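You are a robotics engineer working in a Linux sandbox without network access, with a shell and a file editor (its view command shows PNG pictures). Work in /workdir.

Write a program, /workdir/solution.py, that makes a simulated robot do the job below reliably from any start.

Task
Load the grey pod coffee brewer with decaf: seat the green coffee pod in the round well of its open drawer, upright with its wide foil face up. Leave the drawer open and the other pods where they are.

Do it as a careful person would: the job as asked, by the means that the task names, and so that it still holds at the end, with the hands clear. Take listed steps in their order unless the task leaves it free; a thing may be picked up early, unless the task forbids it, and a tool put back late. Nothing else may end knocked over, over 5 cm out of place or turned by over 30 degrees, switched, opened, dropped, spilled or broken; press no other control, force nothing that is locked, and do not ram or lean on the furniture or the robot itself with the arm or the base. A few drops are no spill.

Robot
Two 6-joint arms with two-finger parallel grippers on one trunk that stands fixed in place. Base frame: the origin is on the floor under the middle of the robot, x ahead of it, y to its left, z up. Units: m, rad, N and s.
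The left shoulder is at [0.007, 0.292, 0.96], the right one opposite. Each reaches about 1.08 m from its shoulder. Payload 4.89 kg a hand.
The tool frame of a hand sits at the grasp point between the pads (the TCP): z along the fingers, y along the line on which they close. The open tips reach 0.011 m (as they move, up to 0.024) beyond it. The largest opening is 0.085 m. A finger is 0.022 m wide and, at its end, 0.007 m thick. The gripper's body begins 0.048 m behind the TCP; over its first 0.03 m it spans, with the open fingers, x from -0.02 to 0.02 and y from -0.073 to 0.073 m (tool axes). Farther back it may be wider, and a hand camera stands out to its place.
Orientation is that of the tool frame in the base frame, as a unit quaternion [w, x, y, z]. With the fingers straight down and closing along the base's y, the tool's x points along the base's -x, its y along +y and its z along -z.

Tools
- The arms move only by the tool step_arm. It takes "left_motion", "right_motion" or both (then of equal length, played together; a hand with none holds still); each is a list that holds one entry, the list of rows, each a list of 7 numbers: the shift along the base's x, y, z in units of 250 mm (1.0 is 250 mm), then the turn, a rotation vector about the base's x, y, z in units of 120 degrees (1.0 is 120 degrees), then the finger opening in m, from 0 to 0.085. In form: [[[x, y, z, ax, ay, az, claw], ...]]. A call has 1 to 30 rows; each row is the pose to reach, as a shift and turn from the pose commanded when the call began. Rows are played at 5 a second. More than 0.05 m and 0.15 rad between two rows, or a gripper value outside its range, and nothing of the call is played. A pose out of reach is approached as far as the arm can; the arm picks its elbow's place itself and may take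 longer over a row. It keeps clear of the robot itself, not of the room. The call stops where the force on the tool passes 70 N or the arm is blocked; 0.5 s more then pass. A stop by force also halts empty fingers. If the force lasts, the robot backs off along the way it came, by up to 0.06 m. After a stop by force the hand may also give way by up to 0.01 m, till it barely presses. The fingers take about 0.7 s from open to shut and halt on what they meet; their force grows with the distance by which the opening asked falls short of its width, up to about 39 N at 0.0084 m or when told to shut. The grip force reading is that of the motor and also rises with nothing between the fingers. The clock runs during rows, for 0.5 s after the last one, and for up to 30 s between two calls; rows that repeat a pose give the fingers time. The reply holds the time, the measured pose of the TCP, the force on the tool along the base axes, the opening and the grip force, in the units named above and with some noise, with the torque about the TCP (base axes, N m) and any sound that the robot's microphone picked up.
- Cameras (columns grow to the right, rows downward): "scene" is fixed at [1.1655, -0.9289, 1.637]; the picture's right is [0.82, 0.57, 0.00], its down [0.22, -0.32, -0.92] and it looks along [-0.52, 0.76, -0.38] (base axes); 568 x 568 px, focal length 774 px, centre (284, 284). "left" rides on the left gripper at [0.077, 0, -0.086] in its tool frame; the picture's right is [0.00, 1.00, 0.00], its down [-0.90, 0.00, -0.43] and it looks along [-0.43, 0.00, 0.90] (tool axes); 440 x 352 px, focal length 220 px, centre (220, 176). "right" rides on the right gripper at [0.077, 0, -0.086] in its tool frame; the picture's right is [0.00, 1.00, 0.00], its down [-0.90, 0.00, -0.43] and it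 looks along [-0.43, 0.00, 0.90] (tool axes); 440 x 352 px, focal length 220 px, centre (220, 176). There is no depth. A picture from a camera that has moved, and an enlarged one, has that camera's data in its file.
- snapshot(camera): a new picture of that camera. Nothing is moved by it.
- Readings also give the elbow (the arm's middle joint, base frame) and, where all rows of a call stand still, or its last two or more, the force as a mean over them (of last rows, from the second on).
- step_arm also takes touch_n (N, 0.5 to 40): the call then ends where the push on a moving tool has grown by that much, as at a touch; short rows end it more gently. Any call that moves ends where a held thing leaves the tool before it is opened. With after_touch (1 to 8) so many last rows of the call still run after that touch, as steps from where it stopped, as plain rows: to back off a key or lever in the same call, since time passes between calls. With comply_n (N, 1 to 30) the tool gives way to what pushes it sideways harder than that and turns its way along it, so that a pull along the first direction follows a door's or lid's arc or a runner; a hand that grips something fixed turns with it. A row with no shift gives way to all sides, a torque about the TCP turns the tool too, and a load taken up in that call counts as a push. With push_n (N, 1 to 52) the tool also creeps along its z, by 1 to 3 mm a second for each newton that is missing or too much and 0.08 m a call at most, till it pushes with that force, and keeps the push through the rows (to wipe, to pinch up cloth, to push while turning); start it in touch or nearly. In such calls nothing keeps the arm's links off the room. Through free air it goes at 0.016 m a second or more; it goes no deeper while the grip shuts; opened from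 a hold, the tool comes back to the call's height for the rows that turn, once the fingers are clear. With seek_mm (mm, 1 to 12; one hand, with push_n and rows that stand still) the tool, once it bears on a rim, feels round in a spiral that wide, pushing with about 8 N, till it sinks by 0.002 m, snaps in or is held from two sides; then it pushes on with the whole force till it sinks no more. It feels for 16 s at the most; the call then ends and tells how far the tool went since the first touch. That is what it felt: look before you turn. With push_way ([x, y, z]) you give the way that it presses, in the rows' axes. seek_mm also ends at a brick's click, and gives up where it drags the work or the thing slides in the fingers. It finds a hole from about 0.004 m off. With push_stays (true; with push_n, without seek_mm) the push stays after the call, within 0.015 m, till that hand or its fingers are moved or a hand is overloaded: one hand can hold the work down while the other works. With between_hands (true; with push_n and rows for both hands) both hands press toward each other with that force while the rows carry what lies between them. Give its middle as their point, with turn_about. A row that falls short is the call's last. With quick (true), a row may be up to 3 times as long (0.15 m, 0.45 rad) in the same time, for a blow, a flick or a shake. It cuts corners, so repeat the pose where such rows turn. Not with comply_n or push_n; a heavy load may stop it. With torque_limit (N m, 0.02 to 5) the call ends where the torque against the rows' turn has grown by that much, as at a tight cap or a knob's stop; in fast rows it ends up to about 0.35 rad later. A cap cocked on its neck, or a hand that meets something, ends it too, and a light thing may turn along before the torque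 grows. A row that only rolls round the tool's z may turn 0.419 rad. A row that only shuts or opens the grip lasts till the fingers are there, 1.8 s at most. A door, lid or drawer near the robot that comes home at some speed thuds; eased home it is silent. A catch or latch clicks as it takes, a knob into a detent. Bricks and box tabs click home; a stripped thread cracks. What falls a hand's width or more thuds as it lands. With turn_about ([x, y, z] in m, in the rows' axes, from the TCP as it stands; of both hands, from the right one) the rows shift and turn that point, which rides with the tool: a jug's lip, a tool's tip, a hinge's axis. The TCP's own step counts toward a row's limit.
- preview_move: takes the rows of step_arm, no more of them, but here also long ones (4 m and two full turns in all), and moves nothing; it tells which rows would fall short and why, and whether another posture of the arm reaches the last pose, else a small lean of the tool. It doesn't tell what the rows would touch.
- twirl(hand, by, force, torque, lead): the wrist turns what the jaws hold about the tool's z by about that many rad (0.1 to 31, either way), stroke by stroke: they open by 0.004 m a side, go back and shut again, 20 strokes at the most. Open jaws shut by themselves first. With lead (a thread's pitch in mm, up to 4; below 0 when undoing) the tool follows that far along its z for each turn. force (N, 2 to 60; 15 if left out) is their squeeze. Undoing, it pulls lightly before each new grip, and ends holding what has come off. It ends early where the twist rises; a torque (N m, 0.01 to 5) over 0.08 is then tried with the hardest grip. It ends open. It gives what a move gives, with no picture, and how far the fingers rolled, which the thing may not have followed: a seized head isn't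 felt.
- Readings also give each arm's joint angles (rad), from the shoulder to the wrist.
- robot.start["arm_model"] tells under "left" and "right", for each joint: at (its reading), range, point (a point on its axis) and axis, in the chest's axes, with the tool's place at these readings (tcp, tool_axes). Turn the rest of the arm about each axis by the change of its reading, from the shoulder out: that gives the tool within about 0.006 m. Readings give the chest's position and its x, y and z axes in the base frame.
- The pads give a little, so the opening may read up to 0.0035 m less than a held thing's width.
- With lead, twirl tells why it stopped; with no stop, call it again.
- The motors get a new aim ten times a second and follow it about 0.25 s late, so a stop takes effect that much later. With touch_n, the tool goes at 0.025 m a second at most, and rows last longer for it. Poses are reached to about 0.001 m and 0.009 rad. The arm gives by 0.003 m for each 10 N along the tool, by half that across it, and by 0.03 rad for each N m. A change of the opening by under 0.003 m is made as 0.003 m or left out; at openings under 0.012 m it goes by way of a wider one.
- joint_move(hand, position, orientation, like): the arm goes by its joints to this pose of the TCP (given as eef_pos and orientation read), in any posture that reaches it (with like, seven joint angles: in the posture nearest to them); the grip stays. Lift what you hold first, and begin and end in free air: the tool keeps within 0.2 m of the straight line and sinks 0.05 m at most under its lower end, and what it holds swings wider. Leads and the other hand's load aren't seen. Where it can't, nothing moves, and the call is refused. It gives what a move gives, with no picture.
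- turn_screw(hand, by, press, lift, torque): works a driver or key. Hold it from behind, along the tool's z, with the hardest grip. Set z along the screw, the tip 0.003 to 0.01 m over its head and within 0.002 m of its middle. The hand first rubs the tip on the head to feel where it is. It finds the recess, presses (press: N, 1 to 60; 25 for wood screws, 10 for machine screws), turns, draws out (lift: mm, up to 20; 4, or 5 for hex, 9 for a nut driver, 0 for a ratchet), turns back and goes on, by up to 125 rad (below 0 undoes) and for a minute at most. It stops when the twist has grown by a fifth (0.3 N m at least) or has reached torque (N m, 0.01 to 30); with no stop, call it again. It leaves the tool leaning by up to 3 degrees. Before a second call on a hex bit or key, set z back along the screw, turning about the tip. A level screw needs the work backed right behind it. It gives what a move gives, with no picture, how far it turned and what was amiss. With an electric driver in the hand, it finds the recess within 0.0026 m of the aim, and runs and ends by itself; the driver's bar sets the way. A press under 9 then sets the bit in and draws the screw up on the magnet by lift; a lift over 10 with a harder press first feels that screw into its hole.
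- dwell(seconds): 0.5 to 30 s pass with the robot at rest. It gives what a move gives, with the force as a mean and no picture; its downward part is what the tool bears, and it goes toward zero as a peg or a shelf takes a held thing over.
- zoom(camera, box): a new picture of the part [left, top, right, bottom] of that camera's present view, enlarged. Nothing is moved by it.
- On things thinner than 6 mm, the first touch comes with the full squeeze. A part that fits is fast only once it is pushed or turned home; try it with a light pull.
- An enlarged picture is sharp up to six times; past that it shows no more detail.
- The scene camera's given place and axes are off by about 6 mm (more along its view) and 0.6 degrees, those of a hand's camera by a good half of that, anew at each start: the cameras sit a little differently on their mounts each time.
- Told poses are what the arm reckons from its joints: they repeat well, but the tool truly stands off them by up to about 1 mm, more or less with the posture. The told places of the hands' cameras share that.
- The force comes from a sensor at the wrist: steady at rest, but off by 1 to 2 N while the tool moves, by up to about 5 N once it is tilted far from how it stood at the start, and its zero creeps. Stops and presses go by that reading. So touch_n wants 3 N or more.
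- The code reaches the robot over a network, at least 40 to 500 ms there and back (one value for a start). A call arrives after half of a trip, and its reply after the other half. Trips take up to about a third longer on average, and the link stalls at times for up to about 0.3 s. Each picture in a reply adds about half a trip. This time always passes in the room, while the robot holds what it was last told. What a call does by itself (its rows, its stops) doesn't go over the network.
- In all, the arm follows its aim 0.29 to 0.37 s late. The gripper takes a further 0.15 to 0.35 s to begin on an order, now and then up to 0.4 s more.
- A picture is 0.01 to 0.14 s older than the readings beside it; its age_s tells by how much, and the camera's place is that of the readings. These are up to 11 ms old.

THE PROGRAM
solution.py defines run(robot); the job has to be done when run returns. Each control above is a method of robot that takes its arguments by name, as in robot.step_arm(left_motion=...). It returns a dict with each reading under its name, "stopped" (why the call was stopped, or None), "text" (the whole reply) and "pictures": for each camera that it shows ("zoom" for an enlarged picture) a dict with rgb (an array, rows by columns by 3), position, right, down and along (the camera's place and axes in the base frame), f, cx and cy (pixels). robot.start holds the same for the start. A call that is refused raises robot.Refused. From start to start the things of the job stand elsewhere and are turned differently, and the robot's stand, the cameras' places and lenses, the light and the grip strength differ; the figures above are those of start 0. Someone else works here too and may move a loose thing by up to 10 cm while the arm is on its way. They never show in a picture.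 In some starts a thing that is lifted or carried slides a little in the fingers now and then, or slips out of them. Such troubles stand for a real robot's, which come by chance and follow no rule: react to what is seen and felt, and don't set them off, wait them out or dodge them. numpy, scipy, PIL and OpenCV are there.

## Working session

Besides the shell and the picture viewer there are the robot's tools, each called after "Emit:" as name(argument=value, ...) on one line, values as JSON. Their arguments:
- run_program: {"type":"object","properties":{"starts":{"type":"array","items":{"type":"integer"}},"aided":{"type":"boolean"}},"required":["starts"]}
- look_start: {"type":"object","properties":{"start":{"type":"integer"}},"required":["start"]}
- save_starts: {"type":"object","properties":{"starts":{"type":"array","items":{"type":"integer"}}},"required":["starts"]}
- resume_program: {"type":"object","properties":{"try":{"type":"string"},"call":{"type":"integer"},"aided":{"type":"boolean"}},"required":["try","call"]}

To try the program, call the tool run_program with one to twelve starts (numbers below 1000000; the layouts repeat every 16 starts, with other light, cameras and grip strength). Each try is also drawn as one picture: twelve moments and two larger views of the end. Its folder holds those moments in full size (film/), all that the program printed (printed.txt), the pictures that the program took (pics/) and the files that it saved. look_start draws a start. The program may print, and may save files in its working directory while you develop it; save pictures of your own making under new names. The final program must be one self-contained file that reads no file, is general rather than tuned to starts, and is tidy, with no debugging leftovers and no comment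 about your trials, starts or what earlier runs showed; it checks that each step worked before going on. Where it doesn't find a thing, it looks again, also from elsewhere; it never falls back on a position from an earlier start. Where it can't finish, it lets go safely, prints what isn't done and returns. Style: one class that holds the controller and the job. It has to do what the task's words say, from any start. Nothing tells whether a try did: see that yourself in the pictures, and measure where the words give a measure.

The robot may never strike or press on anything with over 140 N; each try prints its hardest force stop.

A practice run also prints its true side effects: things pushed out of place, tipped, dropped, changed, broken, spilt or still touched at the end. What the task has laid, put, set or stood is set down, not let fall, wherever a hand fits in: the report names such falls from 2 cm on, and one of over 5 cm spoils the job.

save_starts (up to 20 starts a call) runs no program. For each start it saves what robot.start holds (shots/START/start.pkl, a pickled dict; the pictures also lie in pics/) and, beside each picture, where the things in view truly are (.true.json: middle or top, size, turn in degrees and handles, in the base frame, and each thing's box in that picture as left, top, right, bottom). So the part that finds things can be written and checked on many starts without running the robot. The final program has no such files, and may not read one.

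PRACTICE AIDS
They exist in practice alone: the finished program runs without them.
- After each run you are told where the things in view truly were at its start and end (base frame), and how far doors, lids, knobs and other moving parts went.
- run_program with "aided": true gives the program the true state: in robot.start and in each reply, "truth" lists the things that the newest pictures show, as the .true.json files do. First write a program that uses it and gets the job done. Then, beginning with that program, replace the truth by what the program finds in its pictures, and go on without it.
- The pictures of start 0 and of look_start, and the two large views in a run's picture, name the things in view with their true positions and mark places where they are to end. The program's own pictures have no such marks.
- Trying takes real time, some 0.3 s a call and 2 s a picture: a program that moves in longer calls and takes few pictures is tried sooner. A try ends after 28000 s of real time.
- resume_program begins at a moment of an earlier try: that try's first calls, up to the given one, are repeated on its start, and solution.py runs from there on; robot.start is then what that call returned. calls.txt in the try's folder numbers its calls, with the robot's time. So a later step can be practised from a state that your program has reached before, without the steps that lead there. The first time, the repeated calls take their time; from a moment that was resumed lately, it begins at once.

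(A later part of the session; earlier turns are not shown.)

View /workdir/pics/scene_0.png

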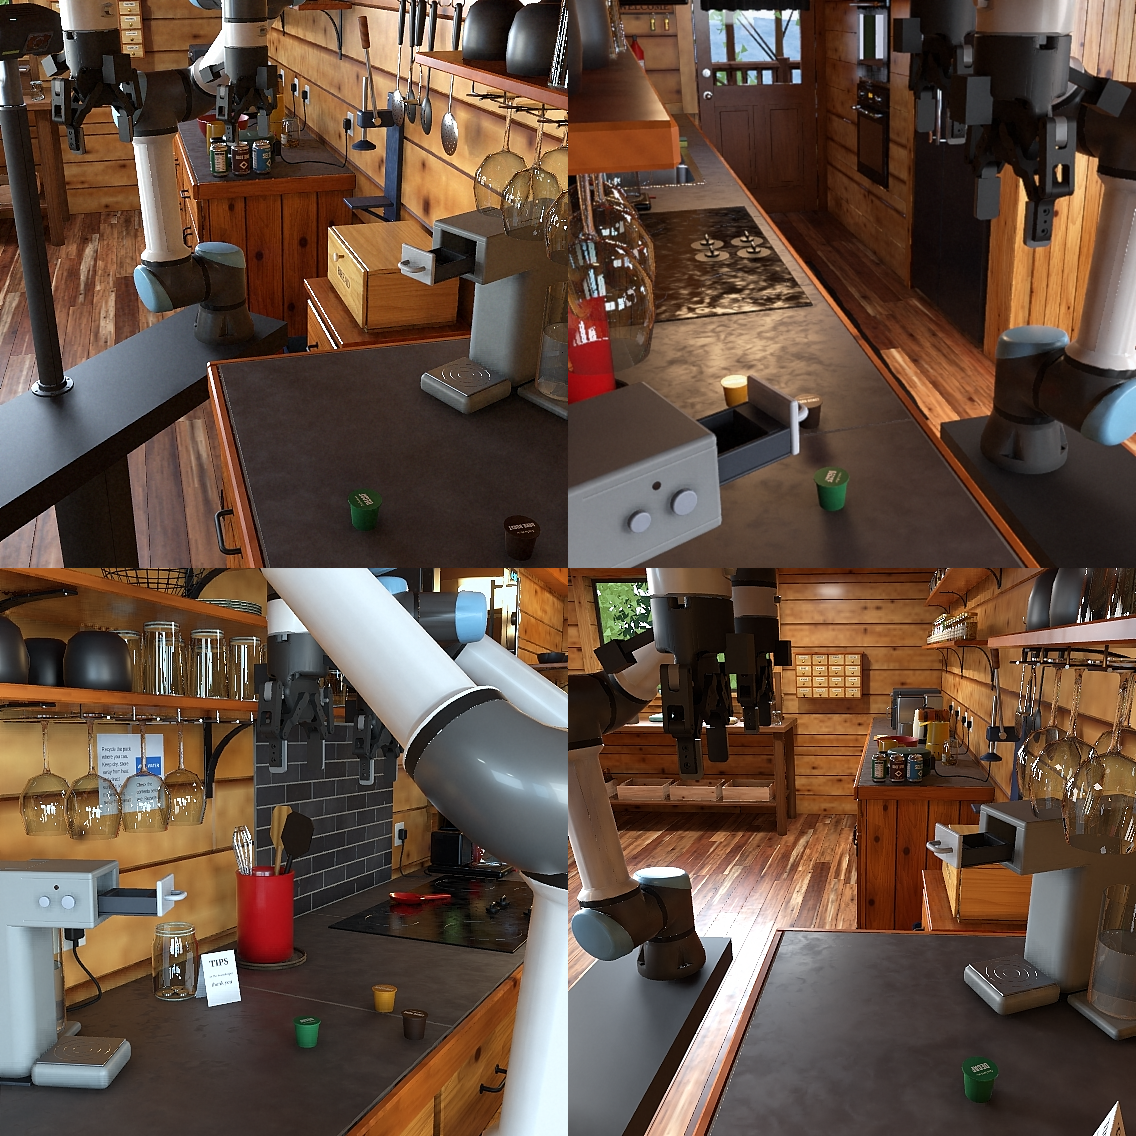

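View /workdir/pics/scene_1.png

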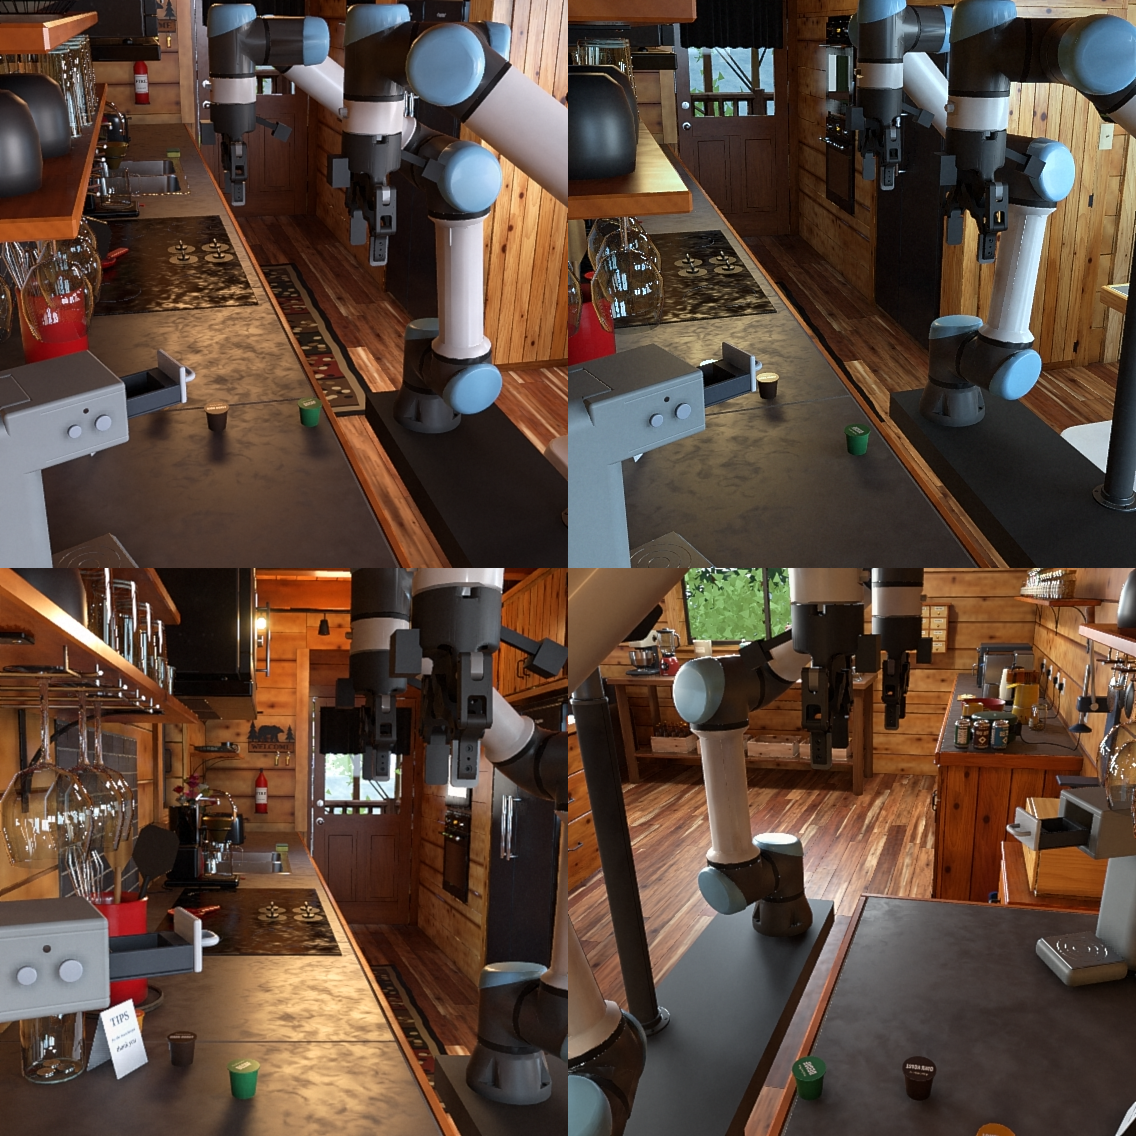

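View /workdir/pics/scene_2.png

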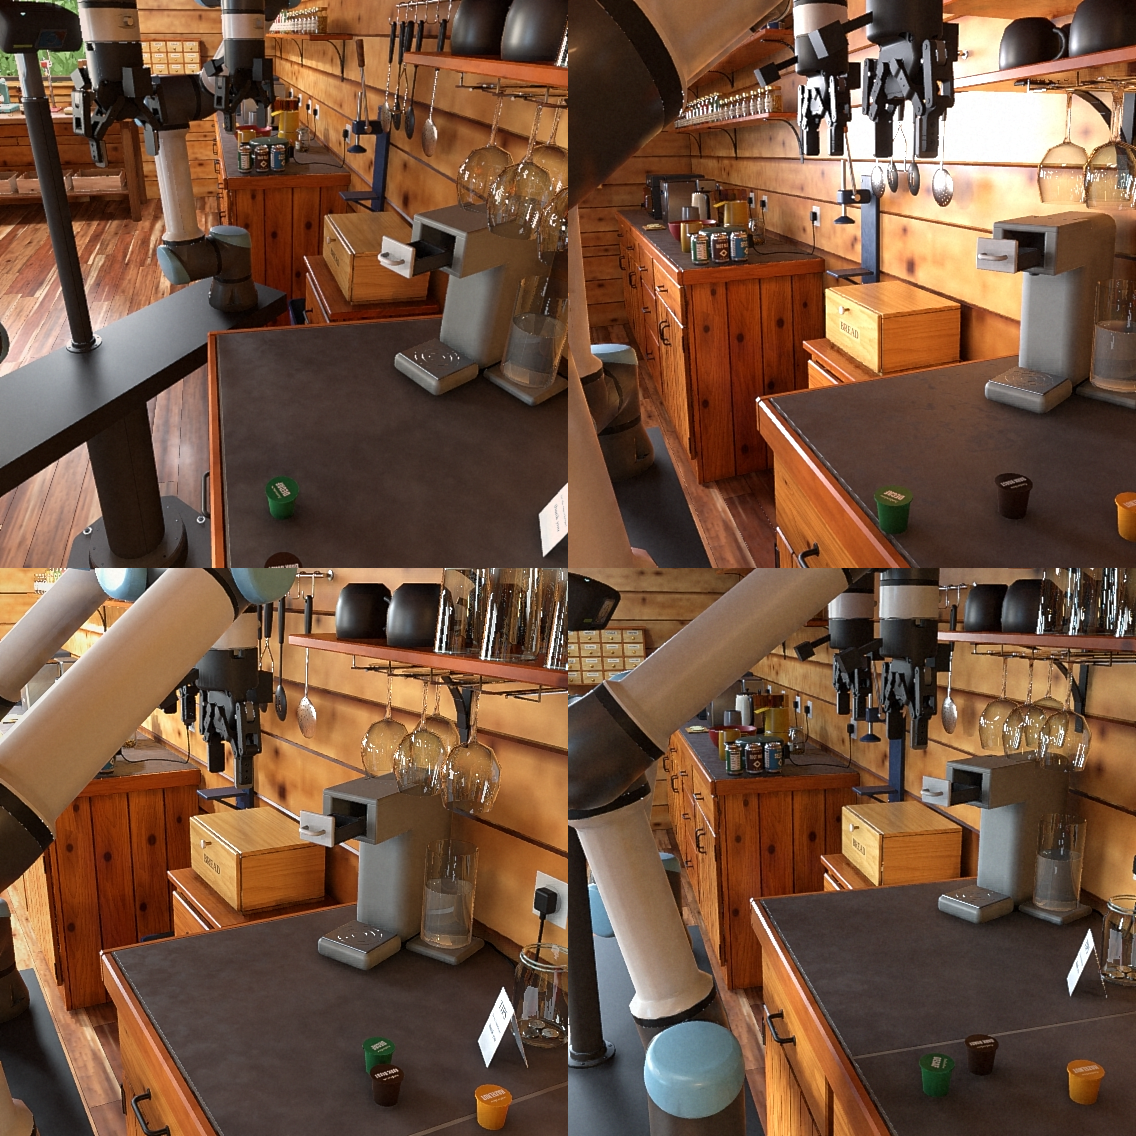

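View /workdir/pics/scene_3.png

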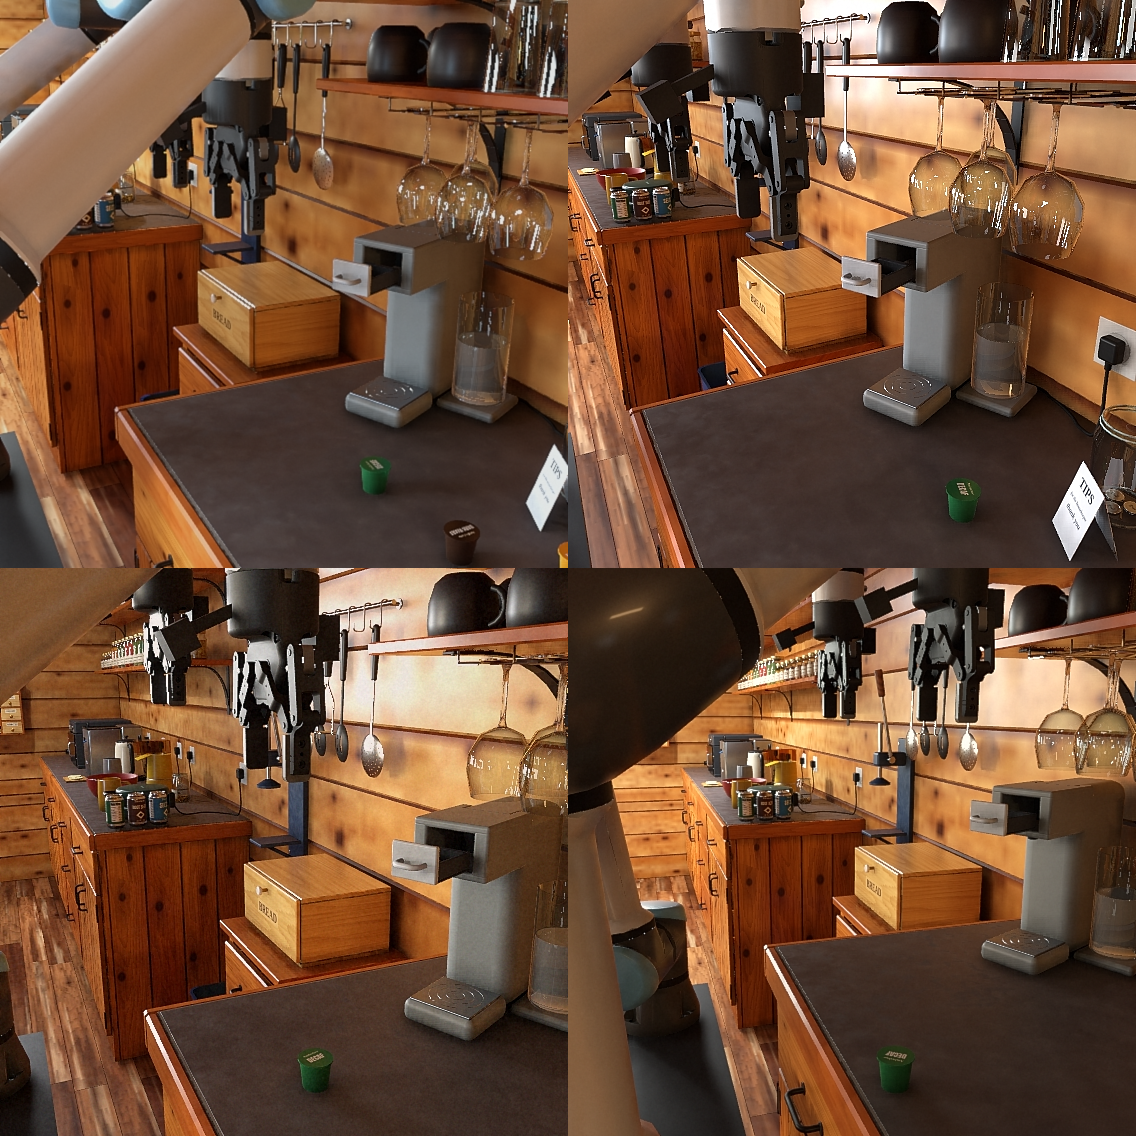

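```bash
cd /workdir; python3 -c "
from PIL import Image
for c in ['left','right']:
    im=Image.new('RGB',(440*4,352*4))
    for i in range(16):
        im.paste(Image.open(f'shots/{i}/pics/000_{c}.png'),((i%4)*440,(i//4)*352))
    im.save(f'pics/{c}_all.png')
"
python3 - <<'E'
import json
for s in [1,2,4,11,15]:
    for c in ['scene']:
        for t in json.load(open(f'/workdir/shots/{s}/pics/000_{c}.true.json'))['things']:
            print(s,t)
E
```

```text
1 {'name': 'coffee pod', 'centre': [0.47, -0.201, 0.94], 'size': [0.045, 0.045, 0.041], 'yaw': 60.0, 'tilt': 0, 'foot_top_z': [0.92, 0.961], 'box': [245, 467, 281, 511]}
1 {'name': 'pod seat', 'top': [0.635, 0.066, 1.182], 'size': [0.056, 0.056], 'yaw': -66.0}
1 {'name': 'pod drawer', 'centre': [0.616, 0.058, 1.194], 'handles': [[0.564, 0.035, 1.203]], 'moves': 'slides', 'axis': [-0.91, -0.41, 0.0], 'now': 0.085, 'shut_open': [0.0, 0.085], 'box': [128, 374, 240, 487]}
1 {'name': 'wine glass', 'centre': [0.722, 0.05, 1.373], 'size': [0.088, 0.084, 0.185], 'yaw': 180.0, 'tilt': 180, 'foot_top_z': [1.281, 1.466], 'box': [0, 174, 89, 375]}
1 {'name': 'large cup button', 'centre': [0.674, 0.153, 1.203], 'handles': [[0.673, 0.156, 1.203]], 'moves': 'slides', 'axis': [0.41, -0.91, 0.0], 'now': -0.0, 'shut_open': [0.0, 0.004], 'box': [102, 488, 129, 516]}
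1 {'name': 'wine glass', 'centre': [0.715, -0.06, 1.373], 'size': [0.088, 0.084, 0.185], 'yaw': 180.0, 'tilt': 180, 'foot_top_z': [1.281, 1.466], 'box': [0, 173, 89, 321]}
1 {'name': 'small cup button', 'centre': [0.706, 0.167, 1.203], 'handles': [[0.705, 0.17, 1.203]], 'moves': 'slides', 'axis': [0.41, -0.91, 0.0], 'now': -0.0, 'shut_open': [0.0, 0.004], 'box': [59, 509, 83, 533]}
1 {'name': 'wine glass', 'centre': [0.725, -0.17, 1.373], 'size': [0.088, 0.084, 0.185], 'yaw': 180.0, 'tilt': 180, 'foot_top_z': [1.281, 1.466], 'box': [0, 174, 73, 283]}
1 {'name': 'drinking glass', 'centre': [0.715, -0.24, 1.56], 'size': [0.076, 0.072, 0.12], 'yaw': 180.0, 'tilt': 180, 'foot_top_z': [1.5, 1.62], 'box': [38, 0, 58, 51]}
1 {'name': 'stoneware mug', 'centre': [0.76, -0.004, 1.546], 'size': [0.14, 0.101, 0.092], 'yaw': -30.0, 'tilt': 180, 'foot_top_z': [1.5, 1.592], 'box': [7, 0, 42, 70]}
1 {'name': 'drinking glass', 'centre': [0.725, -0.125, 1.56], 'size': [0.076, 0.072, 0.12], 'yaw': 180.0, 'tilt': 180, 'foot_top_z': [1.5, 1.62], 'box': [37, 0, 50, 58]}
1 {'name': 'stoneware mug', 'centre': [0.763, 0.183, 1.546], 'size': [0.14, 0.101, 0.092], 'yaw': -80.0, 'tilt': 180, 'foot_top_z': [1.5, 1.592], 'box': [0, 0, 15, 96]}
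1 {'name': 'drinking glass', 'centre': [0.715, -0.36, 1.56], 'size': [0.076, 0.072, 0.12], 'yaw': 180.0, 'tilt': 180, 'foot_top_z': [1.5, 1.62], 'box': [39, 0, 56, 46]}
2 {'name': 'coffee pod', 'centre': [0.474, -0.077, 0.94], 'size': [0.045, 0.045, 0.041], 'yaw': 60.0, 'tilt': 0, 'foot_top_z': [0.92, 0.961], 'box': [293, 448, 321, 480]}
2 {'name': 'pod seat', 'top': [0.635, 0.166, 1.182], 'size': [0.056, 0.056], 'yaw': -66.0}
2 {'name': 'pod drawer', 'centre': [0.616, 0.158, 1.194], 'handles': [[0.564, 0.135, 1.203]], 'moves': 'slides', 'axis': [-0.91, -0.41, 0.0], 'now': 0.085, 'shut_open': [0.0, 0.085], 'box': [98, 305, 187, 349]}
2 {'name': 'wine glass', 'centre': [0.725, -0.07, 1.373], 'size': [0.088, 0.084, 0.185], 'yaw': 180.0, 'tilt': 180, 'foot_top_z': [1.281, 1.466], 'box': [157, 150, 207, 258]}
2 {'name': 'wine glass', 'centre': [0.715, 0.04, 1.373], 'size': [0.088, 0.084, 0.185], 'yaw': 180.0, 'tilt': 180, 'foot_top_z': [1.281, 1.466], 'box': [118, 148, 172, 264]}
2 {'name': 'wine glass', 'centre': [0.722, 0.15, 1.373], 'size': [0.088, 0.084, 0.185], 'yaw': 180.0, 'tilt': 180, 'foot_top_z': [1.281, 1.466], 'box': [64, 146, 123, 273]}
2 {'name': 'large cup button', 'centre': [0.674, 0.253, 1.203], 'handles': [[0.673, 0.256, 1.203]], 'moves': 'slides', 'axis': [0.41, -0.91, 0.0], 'now': -0.0, 'shut_open': [0.0, 0.004], 'box': [61, 327, 76, 341]}
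2 {'name': 'drinking glass', 'centre': [0.715, -0.14, 1.56], 'size': [0.076, 0.072, 0.12], 'yaw': 180.0, 'tilt': 180, 'foot_top_z': [1.5, 1.62], 'box': [187, 61, 229, 131]}
2 {'name': 'drinking glass', 'centre': [0.725, -0.025, 1.56], 'size': [0.076, 0.072, 0.12], 'yaw': 180.0, 'tilt': 180, 'foot_top_z': [1.5, 1.62], 'box': [140, 53, 186, 128]}
2 {'name': 'drinking glass', 'centre': [0.715, -0.26, 1.56], 'size': [0.076, 0.072, 0.12], 'yaw': 180.0, 'tilt': 180, 'foot_top_z': [1.5, 1.62], 'box': [226, 69, 262, 133]}
2 {'name': 'small cup button', 'centre': [0.706, 0.267, 1.203], 'handles': [[0.705, 0.27, 1.203]], 'moves': 'slides', 'axis': [0.41, -0.91, 0.0], 'now': -0.0, 'shut_open': [0.0, 0.004], 'box': [39, 328, 51, 339]}
2 {'name': 'coffee pod', 'centre': [0.33, -0.2, 0.94], 'size': [0.045, 0.045, 0.041], 'yaw': 180.0, 'tilt': 0, 'foot_top_z': [0.92, 0.961], 'box': [401, 441, 428, 472]}
2 {'name': 'stoneware mug', 'centre': [0.76, 0.096, 1.546], 'size': [0.14, 0.101, 0.092], 'yaw': -30.0, 'tilt': 180, 'foot_top_z': [1.5, 1.592], 'box': [63, 63, 133, 124]}
4 {'name': 'coffee pod', 'centre': [0.372, -0.235, 0.94], 'size': [0.045, 0.045, 0.041], 'yaw': -161.0, 'tilt': 0, 'foot_top_z': [0.92, 0.961], 'box': [297, 397, 322, 427]}
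4 {'name': 'pod seat', 'top': [0.685, 0.116, 1.182], 'size': [0.056, 0.056], 'yaw': -66.0}
4 {'name': 'wine glass', 'centre': [0.775, -0.12, 1.373], 'size': [0.088, 0.084, 0.185], 'yaw': 180.0, 'tilt': 180, 'foot_top_z': [1.281, 1.466], 'box': [37, 217, 98, 283]}
4 {'name': 'drinking glass', 'centre': [0.765, -0.19, 1.56], 'size': [0.076, 0.072, 0.12], 'yaw': 180.0, 'tilt': 180, 'foot_top_z': [1.5, 1.62], 'box': [38, 40, 93, 127]}
4 {'name': 'drinking glass', 'centre': [0.765, -0.31, 1.56], 'size': [0.076, 0.072, 0.12], 'yaw': 180.0, 'tilt': 180, 'foot_top_z': [1.5, 1.62], 'box': [46, 37, 96, 117]}
4 {'name': 'pod drawer', 'centre': [0.666, 0.108, 1.194], 'handles': [[0.614, 0.085, 1.203]], 'moves': 'slides', 'axis': [-0.91, -0.41, 0.0], 'now': 0.085, 'shut_open': [0.0, 0.085], 'box': [119, 350, 195, 420]}
4 {'name': 'wine glass', 'centre': [0.765, -0.01, 1.373], 'size': [0.088, 0.084, 0.185], 'yaw': 180.0, 'tilt': 180, 'foot_top_z': [1.281, 1.466], 'box': [36, 235, 103, 310]}
4 {'name': 'drinking glass', 'centre': [0.775, -0.075, 1.56], 'size': [0.076, 0.072, 0.12], 'yaw': 180.0, 'tilt': 180, 'foot_top_z': [1.5, 1.62], 'box': [21, 44, 82, 138]}
4 {'name': 'drinking glass', 'centre': [0.765, -0.43, 1.56], 'size': [0.076, 0.072, 0.12], 'yaw': 180.0, 'tilt': 180, 'foot_top_z': [1.5, 1.62], 'box': [53, 34, 98, 108]}
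4 {'name': 'wine glass', 'centre': [0.772, 0.1, 1.373], 'size': [0.088, 0.084, 0.185], 'yaw': 180.0, 'tilt': 180, 'foot_top_z': [1.281, 1.466], 'box': [21, 240, 95, 343]}
4 {'name': 'large cup button', 'centre': [0.724, 0.203, 1.203], 'handles': [[0.723, 0.206, 1.203]], 'moves': 'slides', 'axis': [0.41, -0.91, 0.0], 'now': -0.0, 'shut_open': [0.0, 0.004], 'box': [94, 414, 111, 431]}
4 {'name': 'coffee pod', 'centre': [0.547, -0.25, 0.94], 'size': [0.045, 0.045, 0.041], 'yaw': 180.0, 'tilt': 0, 'foot_top_z': [0.92, 0.961], 'box': [204, 402, 229, 432]}
4 {'name': 'small cup button', 'centre': [0.756, 0.217, 1.203], 'handles': [[0.755, 0.22, 1.203]], 'moves': 'slides', 'axis': [0.41, -0.91, 0.0], 'now': -0.0, 'shut_open': [0.0, 0.004], 'box': [67, 424, 82, 438]}
11 {'name': 'coffee pod', 'centre': [0.371, -0.438, 0.94], 'size': [0.045, 0.045, 0.041], 'yaw': -122.0, 'tilt': 0, 'foot_top_z': [0.92, 0.961], 'box': [351, 485, 387, 529]}
11 {'name': 'pod drawer', 'centre': [0.616, 0.108, 1.194], 'handles': [[0.564, 0.085, 1.203]], 'moves': 'slides', 'axis': [-0.91, -0.41, 0.0], 'now': 0.085, 'shut_open': [0.0, 0.085], 'box': [353, 207, 412, 239]}
11 {'name': 'wine glass', 'centre': [0.715, -0.01, 1.373], 'size': [0.088, 0.084, 0.185], 'yaw': 180.0, 'tilt': 180, 'foot_top_z': [1.281, 1.466], 'box': [434, 84, 485, 193]}
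11 {'name': 'wine glass', 'centre': [0.722, 0.1, 1.373], 'size': [0.088, 0.084, 0.185], 'yaw': 180.0, 'tilt': 180, 'foot_top_z': [1.281, 1.466], 'box': [411, 82, 457, 183]}
11 {'name': 'wine glass', 'centre': [0.725, -0.12, 1.373], 'size': [0.088, 0.084, 0.185], 'yaw': 180.0, 'tilt': 180, 'foot_top_z': [1.281, 1.466], 'box': [469, 87, 526, 204]}
11 {'name': 'drinking glass', 'centre': [0.715, -0.31, 1.56], 'size': [0.076, 0.072, 0.12], 'yaw': 180.0, 'tilt': 180, 'foot_top_z': [1.5, 1.62], 'box': [546, 0, 568, 69]}
11 {'name': 'drinking glass', 'centre': [0.725, -0.075, 1.56], 'size': [0.076, 0.072, 0.12], 'yaw': 180.0, 'tilt': 180, 'foot_top_z': [1.5, 1.62], 'box': [467, 0, 516, 66]}
11 {'name': 'stoneware mug', 'centre': [0.76, 0.046, 1.546], 'size': [0.14, 0.101, 0.092], 'yaw': -30.0, 'tilt': 180, 'foot_top_z': [1.5, 1.592], 'box': [433, 11, 512, 65]}
11 {'name': 'drinking glass', 'centre': [0.715, -0.19, 1.56], 'size': [0.076, 0.072, 0.12], 'yaw': 180.0, 'tilt': 180, 'foot_top_z': [1.5, 1.62], 'box': [499, 0, 553, 67]}
11 {'name': 'wine glass', 'centre': [0.82, 0.1, 1.373], 'size': [0.088, 0.084, 0.185], 'yaw': 180.0, 'tilt': 180, 'foot_top_z': [1.281, 1.466], 'box': [455, 82, 503, 181]}
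15 {'name': 'coffee pod', 'centre': [0.331, -0.101, 0.94], 'size': [0.045, 0.045, 0.041], 'yaw': 141.0, 'tilt': 0, 'foot_top_z': [0.92, 0.961], 'box': [309, 477, 347, 525]}
15 {'name': 'pod drawer', 'centre': [0.616, 0.158, 1.194], 'handles': [[0.564, 0.135, 1.203]], 'moves': 'slides', 'axis': [-0.91, -0.41, 0.0], 'now': 0.085, 'shut_open': [0.0, 0.085], 'box': [402, 232, 469, 268]}
15 {'name': 'wine glass', 'centre': [0.725, -0.07, 1.373], 'size': [0.088, 0.084, 0.185], 'yaw': 180.0, 'tilt': 180, 'foot_top_z': [1.281, 1.466], 'box': [562, 164, 568, 214]}
15 {'name': 'large cup button', 'centre': [0.674, 0.253, 1.203], 'handles': [[0.673, 0.256, 1.203]], 'moves': 'slides', 'axis': [0.41, -0.91, 0.0], 'now': -0.0, 'shut_open': [0.0, 0.004]}
15 {'name': 'wine glass', 'centre': [0.722, 0.15, 1.373], 'size': [0.088, 0.084, 0.185], 'yaw': 180.0, 'tilt': 180, 'foot_top_z': [1.281, 1.466], 'box': [466, 83, 525, 202]}
15 {'name': 'wine glass', 'centre': [0.715, 0.04, 1.373], 'size': [0.088, 0.084, 0.185], 'yaw': 180.0, 'tilt': 180, 'foot_top_z': [1.281, 1.466], 'box': [505, 75, 568, 209]}
15 {'name': 'drinking glass', 'centre': [0.725, -0.025, 1.56], 'size': [0.076, 0.072, 0.12], 'yaw': 180.0, 'tilt': 180, 'foot_top_z': [1.5, 1.62], 'box': [557, 0, 568, 45]}
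```

View /workdir/pics/left_all.png

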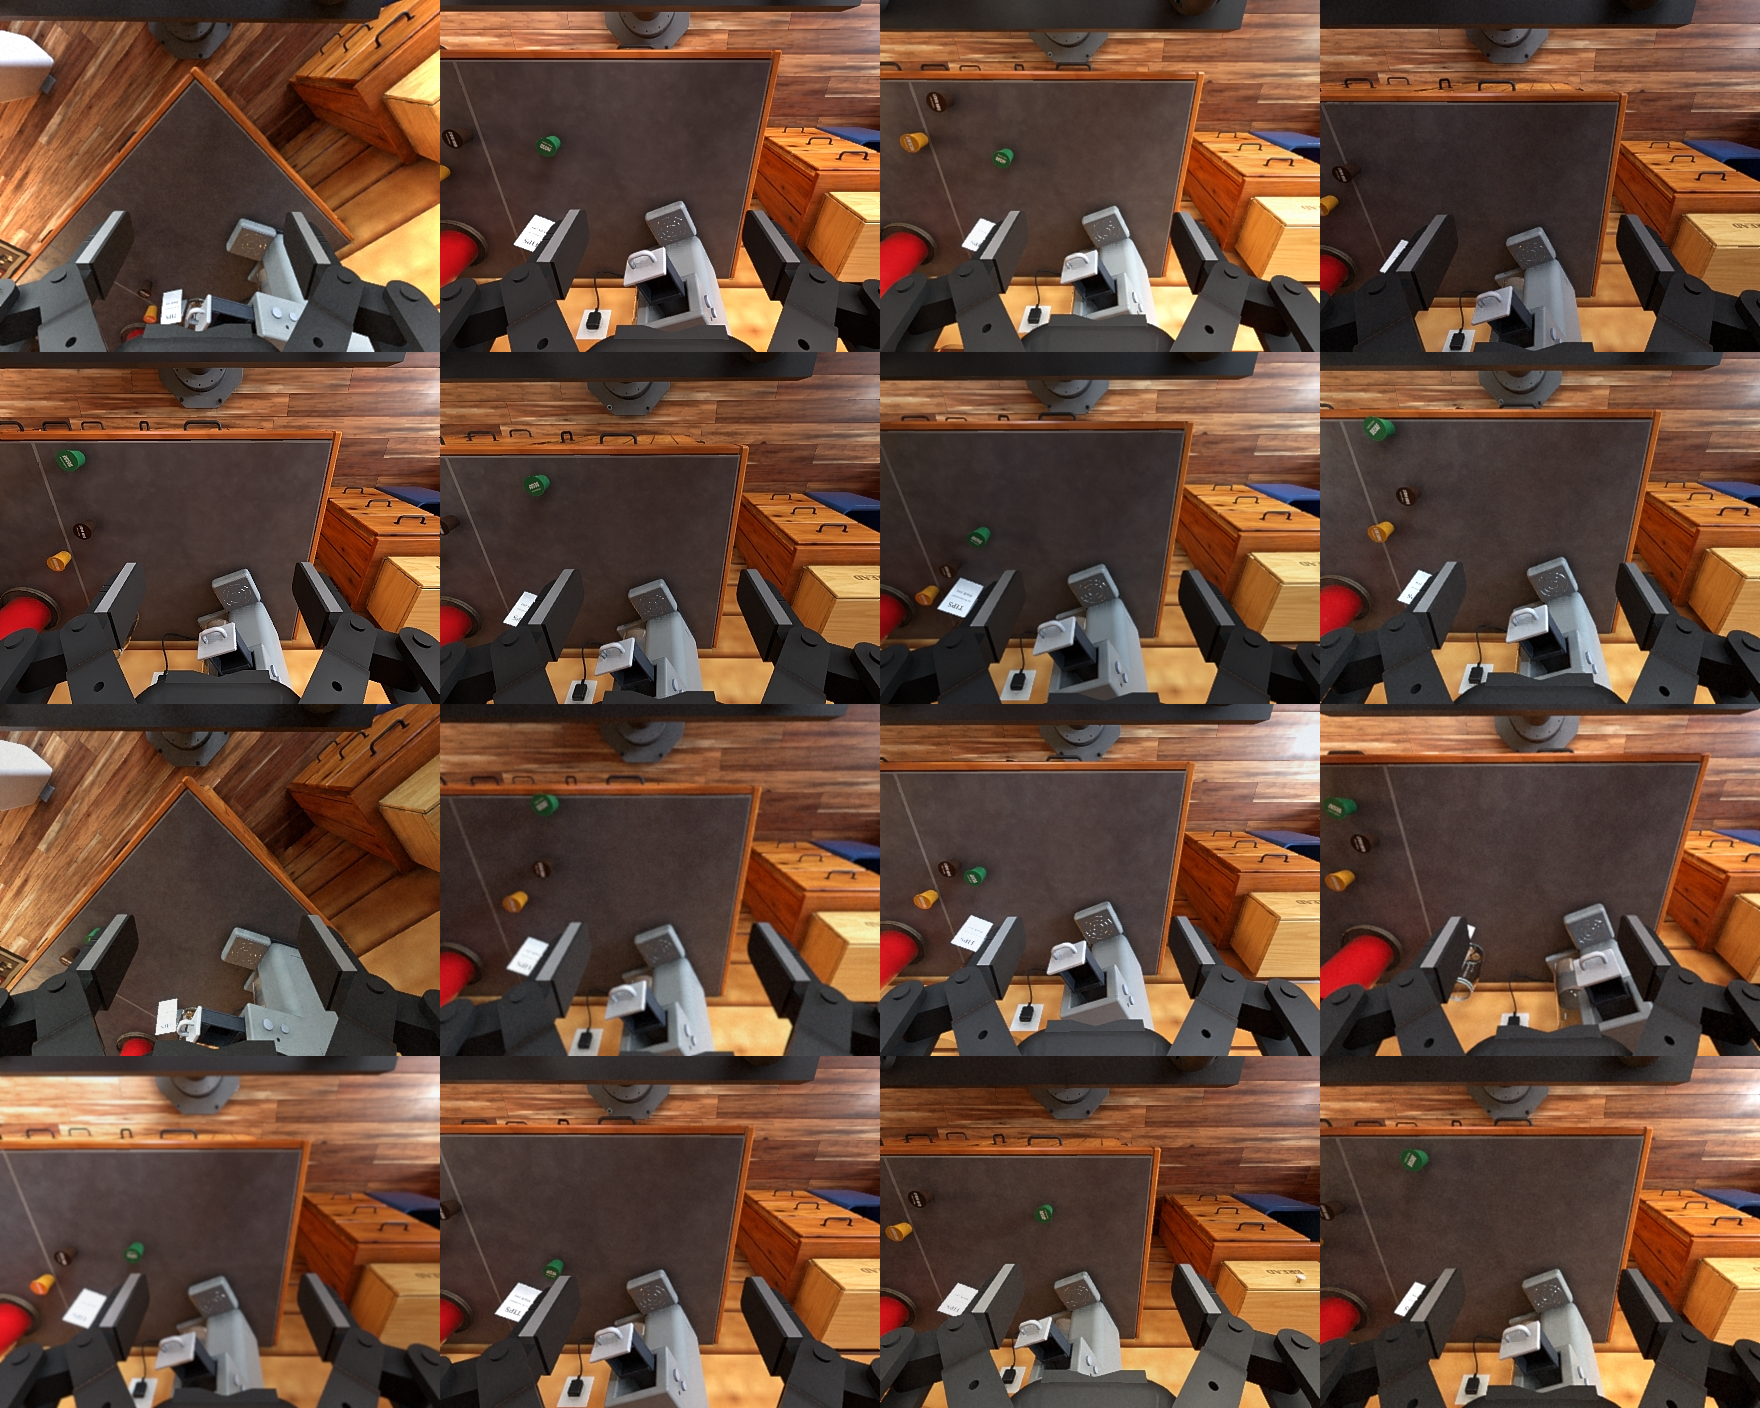

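```bash
cd /workdir; mkdir -p dev; cat > dev/base.py <<'E'
import numpy as np, pickle, json
from scipy.spatial.transform import Rotation as Rot
def quat2R(q): return Rot.from_quat([q[1],q[2],q[3],q[0]]).as_matrix()
def R2quat(R):
    q=Rot.from_matrix(R).as_quat(); return [q[3],q[0],q[1],q[2]]
def toolR(yaw,tilt):
    # yaw: heading of the fingers' lean; tilt: from straight down
    R0=np.diag([-1.,1,-1])
    return Rot.from_euler('z',yaw).as_matrix()@Rot.from_euler('y',-tilt).as_matrix()@R0
def proj(p,P):
    d=np.asarray(P,float)-p['position']
    z=d@p['along']
    return np.stack([p['cx']+p['f']*(d@p['right'])/z,p['cy']+p['f']*(d@p['down'])/z],-1)
class Ctl:
    def __init__(s,robot):
        s.r=robot; s.last=robot.start; s.n=0
        s.pos={h:np.array(robot.start[h+'_eef_pos']) for h in('left','right')}
        s.R={h:quat2R(robot.start[h+'_orientation']) for h in('left','right')}
        s.w={h:min(.085,robot.start[h+'_width']) for h in('left','right')}
    def save(s,res,name):
        pickle.dump(res,open(f'{name}.pkl','wb'))
    def move(s,h,p,R=None,w=None,step=.04,astep=.12,hold=0,**kw):
        R=s.R[h] if R is None else R; w=s.w[h] if w is None else w
        p=np.array(p,float)
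        while True:
            d=p-s.pos[h]; rv=Rot.from_matrix(R@s.R[h].T).as_rotvec()
            n=max(1,int(np.ceil(max(np.linalg.norm(d)/step,np.linalg.norm(rv)/astep))))
            m=min(n,30-hold)
            rows=[[*(d*k/n/.25),*(rv*k/n/np.radians(120)),w] for k in range(1,m+1)]
            rows+=[rows[-1]]*hold
            res=s.r.step_arm(**{h+'_motion':[[list(map(float,r)) for r in rows]]},**kw)
            s.last=res; s.w[h]=w
            if res['stopped']:
                s.pos[h]=np.array(res[h+'_eef_pos']); s.R[h]=quat2R(res[h+'_orientation'])
                print('STOP',res['stopped']); return res
            s.pos[h]=s.pos[h]+d*m/n; s.R[h]=Rot.from_rotvec(rv*m/n).as_matrix()@s.R[h]
            if m==n: return res
    def zoom_at(s,cam,pic,P,half,name):
        u,v=proj(pic,P); H,W=pic['rgb'].shape[:2]
        box=[int(max(0,u-half)),int(max(0,v-half)),int(min(W,u+half)),int(min(H,v+half))]
        r=s.r.zoom(camera=cam,box=box); s.save(r,name); return r
E
cat dev/base.py > solution.py; cat >> solution.py <<'E'
def run(robot):
    c=Ctl(robot)
    T={t['name']:t for t in robot.start['truth']} if isinstance(robot.start['truth'],list) else robot.start['truth']
    print(robot.start['truth'])
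    seat=np.array([0.635,0.066,1.182])
    r=c.zoom_at('scene',robot.start['pictures']['scene'],seat,80,'z0')
    print(r['text'],{k:(v.shape if k=='rgb' else v) for k,v in r['pictures']['zoom'].items()})
    c.move('left',[0.3,0.35,1.40])
    r=c.move('right',[0.50,0.0,1.36],toolR(np.radians(24),np.radians(10)))
    print(r['text'],list(r['pictures']))
    c.save(r,'v1')
    c.zoom_at('right',r['pictures']['right'],seat,60,'z1')
    r=c.move('right',[0.59,0.046,1.30],toolR(np.radians(24),np.radians(25)))
    print(r['text'],list(r['pictures']))
    c.save(r,'v2')
    c.zoom_at('right',r['pictures']['right'],seat,70,'z2')
    r=robot.snapshot(camera='scene'); c.save(r,'s2'); print(r['text'])
E
```

```text
(no output)
```

Emit:
run_program(starts=[1], aided=true)

```text
start 1: the program crashed; ended at 5 s after 3 calls; force stops 0; side effects: none; picture: runs/002_start1/film.png
truly, at the start (base frame, m): coffee pod middle [0.47, -0.201, 0.94], turned 60.0 degrees; pod seat top [0.635, 0.066, 1.182], turned -66.0 degrees; pod drawer middle [0.616, 0.058, 1.194], slid to 0.085 (shut 0.0, open 0.085); wine glass middle [0.722, 0.05, 1.373], turned 180.0 degrees; large cup button middle [0.674, 0.153, 1.203], slid to -0.0 (shut 0.0, open 0.004); wine glass middle [0.715, -0.06, 1.373], turned 180.0 degrees; small cup button middle [0.706, 0.167, 1.203], slid to -0.0 (shut 0.0, open 0.004); wine glass middle [0.725, -0.17, 1.373], turned 180.0 degrees; drinking glass middle [0.715, -0.24, 1.56], turned 180.0 degrees; stoneware mug middle [0.76, -0.004, 1.546], turned -30.0 degrees; drinking glass middle [0.725, -0.125, 1.56], turned 180.0 degrees; stoneware mug middle [0.763, 0.183, 1.546], turned -80.0 degrees; drinking glass middle [0.715, -0.36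, 1.56], turned 180.0 degrees
truly, at the end (base frame, m): coffee pod middle [0.47, -0.201, 0.94], turned 60.0 degrees; pod seat top [0.635, 0.066, 1.182], turned -66.0 degrees; pod drawer middle [0.616, 0.058, 1.194], slid to 0.085 (shut 0.0, open 0.085); wine glass middle [0.715, -0.06, 1.373], turned 180.0 degrees; wine glass middle [0.722, 0.05, 1.373], turned 180.0 degrees; large cup button middle [0.674, 0.153, 1.203], slid to -0.0 (shut 0.0, open 0.004); wine glass middle [0.725, -0.17, 1.373], turned 180.0 degrees; small cup button middle [0.706, 0.167, 1.203], slid to -0.0 (shut 0.0, open 0.004); stoneware mug middle [0.76, -0.004, 1.546], turned -30.0 degrees; wine glass middle [0.82, 0.05, 1.373], turned 180.0 degrees; drinking glass middle [0.725, -0.125, 1.56], turned 180.0 degrees; stoneware mug middle [0.763, 0.183, 1.546], turned -80.0 degrees; drinking glass middle [0.715, -0.24, 1.56], turned 180.0 degrees
truly, parts that move: pod drawer slides from 0 (shut) to 85 (open) mm: 85 at the start, 85 to 85 on the way, 85 at the end; large cup button slides from 0 (shut) to 4 (open) mm: -0 at the start, -0 to -0 on the way, -0 at the end; small cup button slides from 0 (shut) to 4 (open) mm: -0 at the start, -0 to -0 on the way, -0 at the end
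es': [[0.705, 0.17, 1.203]], 'moves': 'slides', 'axis': [0.41, -0.91, 0.0], 'now': -0.0, 'shut_open': [0.0, 0.004]}, {'name': 'wine glass', 'centre': [0.725, -0.17, 1.373], 'size': [0.088, 0.084, 0.185], 'yaw': 180.0, 'tilt': 180, 'foot_top_z': [1.281, 1.466]}, {'name': 'drinking glass', 'centre': [0.715, -0.24, 1.56], 'size': [0.076, 0.072, 0.12], 'yaw': 180.0, 'tilt': 180, 'foot_top_z': [1.5, 1.62]}, {'name': 'stoneware mug', 'centre': [0.76, -0.004, 1.546], 'size': [0.14, 0.101, 0.092], 'yaw': -30.0, 'tilt': 180, 'foot_top_z': [1.5, 1.592]}, {'name': 'drinking glass', 'centre': [0.725, -0.125, 1.56], 'size': [0.076, 0.072, 0.12], 'yaw': 180.0, 'tilt': 180, 'foot_top_z': [1.5, 1.62]}, {'name': 'stoneware mug', 'centre': [0.763, 0.183, 1.546], 'size': [0.14, 0.101, 0.092], 'yaw': -80.0, 'tilt': 180, 'foot_top_z': [1.5, 1.592]}, {'name': 'drinking glass', 'centre': [0.715, -0.36, 1.56], 'size': [0.076, 0.072, 0.12], 'yaw': 180.0, 'tilt': 180, 'foot_top_z': [1.5, 1.62]}]
3.55 times; it has an f, cx and cy of its own {'position': array([0.6869, 0.6438, 1.5392]), 'right': array([-0.9571,  0.2897,  0.    ]), 'down': array([ 0.0933,  0.3082, -0.9467]), 'along': array([-0.2743, -0.9061, -0.322 ]), 'f': 2770.0, 'cx': 784.5, 'cy': -372.8, 'age_s': 0.115, 'rgb': (568, 568, 3)}
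t: 5.0
left_eef_pos: [0.2993, 0.3498, 1.3997]
left_orientation: [0.0, 0.001, 1.0, 0.0]
left_force: [0.1, -0.7, 0.1]
left_wrist_torque: [0.1, 0.02, 0.0]
left_width: 0.0852
left_grip_force: 0.1
left_joint angles: [-0.281, -0.377, 0.0, 1.127, 0.75, 1.571, -0.284]
left_elbow: [-0.0891, 0.3701, 1.355]
right_eef_pos: [0.5005, 0.0002, 1.3597]
right_orientation: [0.084, -0.207, 0.975, 0.017]
right_force: [0.2, -1.1, 0.3]
right_wrist_torque: [0.16, 0.03, 0.04]
right_width: 0.0852
right_grip_force: 0.2
right_joint angles: [0.55, 0.309, 0.0, 0.677, 1.155, 1.595, 0.129]
right_elbow: [0.1661, -0.347, 1.3651]
right joints allow a turn about the tool's z of: [2.793, -3.142]
chest position: [-0.0002, -0.0002, 0.9601]
chest axes: [[1.0, 0.0001, 0.0001], [-0.0001, 1.0, 0.0001], [-0.0001, -0.0001, 1.0]] []
Traceback (most recent call last):
  File "solution.py", line 53, in run
    c.zoom_at('right',r['pictures']['right'],seat,60,'z1')
                      ~~~~~~~~~~~~~^^^^^^^^^
KeyError: 'right'
```

```bash
cd /workdir; cat dev/base.py > solution.py; cat >> solution.py <<'E'
def run(robot):
    c=Ctl(robot)
    seat=np.array([0.635,0.066,1.182])
    r=c.zoom_at('scene',robot.start['pictures']['scene'],seat,80,'z0')
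    c.move('left',[0.3,0.35,1.40])
    for i,(p,yaw,tilt) in enumerate([([0.50,0.0,1.36],24,10),([0.59,0.046,1.30],24,25),([0.615,0.057,1.28],24,25),([0.58,-0.04,1.25],60,40),([0.45,-0.05,1.25],20,70)]):
        r=c.move('right',p,toolR(np.radians(yaw),np.radians(tilt)))
        r=robot.snapshot(camera='right'); c.save(r,f'v{i}')
        if i==0: print(r['text'],list(r))
        if i<4: c.zoom_at('right',r['pictures']['right'],seat,70,f'z{i+1}')
        r=robot.snapshot(camera='scene'); c.save(r,f's{i}')
E
```

```text
(no output)
```

Emit:
run_program(starts=[1])

```text
start 1: the program ran to its end; ended at 17 s after 21 calls; force stops 0; side effects: none; picture: runs/003_start1/film.png
truly, at the start (base frame, m): coffee pod middle [0.47, -0.201, 0.94], turned 60.0 degrees; pod seat top [0.635, 0.066, 1.182], turned -66.0 degrees; pod drawer middle [0.616, 0.058, 1.194], slid to 0.085 (shut 0.0, open 0.085); wine glass middle [0.722, 0.05, 1.373], turned 180.0 degrees; large cup button middle [0.674, 0.153, 1.203], slid to -0.0 (shut 0.0, open 0.004); wine glass middle [0.715, -0.06, 1.373], turned 180.0 degrees; small cup button middle [0.706, 0.167, 1.203], slid to -0.0 (shut 0.0, open 0.004); wine glass middle [0.725, -0.17, 1.373], turned 180.0 degrees; drinking glass middle [0.715, -0.24, 1.56], turned 180.0 degrees; stoneware mug middle [0.76, -0.004, 1.546], turned -30.0 degrees; drinking glass middle [0.725, -0.125, 1.56], turned 180.0 degrees; stoneware mug middle [0.763, 0.183, 1.546], turned -80.0 degrees; drinking glass middle [0.715, -0.36, 1.56], turned 180.0 degrees
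truly, at the end (base frame, m): coffee pod middle [0.47, -0.201, 0.94], turned 60.0 degrees; pod seat top [0.635, 0.066, 1.182], turned -66.0 degrees; pod drawer middle [0.616, 0.058, 1.194], slid to 0.085 (shut 0.0, open 0.085); wine glass middle [0.715, -0.06, 1.373], turned 180.0 degrees; large cup button middle [0.674, 0.153, 1.203], slid to -0.0 (shut 0.0, open 0.004); wine glass middle [0.722, 0.05, 1.373], turned 180.0 degrees; wine glass middle [0.725, -0.17, 1.373], turned 180.0 degrees; small cup button middle [0.706, 0.167, 1.203], slid to -0.0 (shut 0.0, open 0.004); wine glass middle [0.82, 0.05, 1.373], turned 180.0 degrees; stoneware mug middle [0.76, -0.004, 1.546], turned -30.0 degrees; drinking glass middle [0.725, -0.125, 1.56], turned 180.0 degrees
truly, parts that move: pod drawer slides from 0 (shut) to 85 (open) mm: 85 at the start, 85 to 85 on the way, 85 at the end; large cup button slides from 0 (shut) to 4 (open) mm: -0 at the start, -0 to -0 on the way, -0 at the end; small cup button slides from 0 (shut) to 4 (open) mm: -0 at the start, -0 to -0 on the way, -0 at the end
taken ['stopped', 'text', 'taken', 'pictures']
```

```bash
cd /workdir; ls runs/003_start1 runs/003_start1/pics; cat runs/003_start1/calls.txt | head -30; python3 -c "
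import pickle
from PIL import Image
D='runs/003_start1/'
import os
if not os.path.exists(D+'z0.pkl'): D=''
def L(n):
    r=pickle.load(open(D+n+'.pkl','rb')); return Image.fromarray(list(r['pictures'].values())[0]['rgb'])
im=Image.new('RGB',(568*3,568*2))
for i,n in enumerate(['z0','z1','z2','z3','z4','s2']):
    x=L(n); print(x.size); im.paste(x,((i%3)*568,(i//3)*568))
im.save('pics/a.png')
"
```

```text
runs/003_start1:
calls.txt
film
film.png
pics
printed.txt
s0.pkl
s1.pkl
s2.pkl
s3.pkl
s4.pkl
solution.py
v0.pkl
v1.pkl
v2.pkl
v3.pkl
v4.pkl
z0.pkl
z1.pkl
z2.pkl
z3.pkl
z4.pkl

runs/003_start1/pics:
000_left.json
000_left.png
000_right.json
000_right.png
000_scene.json
000_scene.png
001_zoom.json
001_zoom.png
005_right.json
005_right.png
006_zoom.json
006_zoom.png
007_scene.json
007_scene.png
009_right.json
009_right.png
010_zoom.json
010_zoom.png
011_scene.json
011_scene.png
013_right.json
013_right.png
014_zoom.json
014_zoom.png
015_scene.json
015_scene.png
017_right.json
017_right.png
018_zoom.json
018_zoom.png
019_scene.json
019_scene.png
021_right.json
021_right.png
022_scene.json
022_scene.png
1 0.1 s zoom
2 2.9 s step_arm
3 5.1 s step_arm
4 5.4 s snapshot
5 5.7 s zoom
6 6.0 s snapshot
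7 7.6 s step_arm
8 7.8 s snapshot
9 8.2 s zoom
10 8.5 s snapshot
11 9.7 s step_arm
12 9.9 s snapshot
13 10.3 s zoom
14 10.6 s snapshot
15 12.8 s step_arm
16 13.0 s snapshot
17 13.4 s zoom
18 13.7 s snapshot
19 16.3 s step_arm
20 16.5 s snapshot
21 16.9 s snapshot
(568, 568)
(440, 352)
(440, 352)
(440, 352)
(440, 352)
(568, 568)
```

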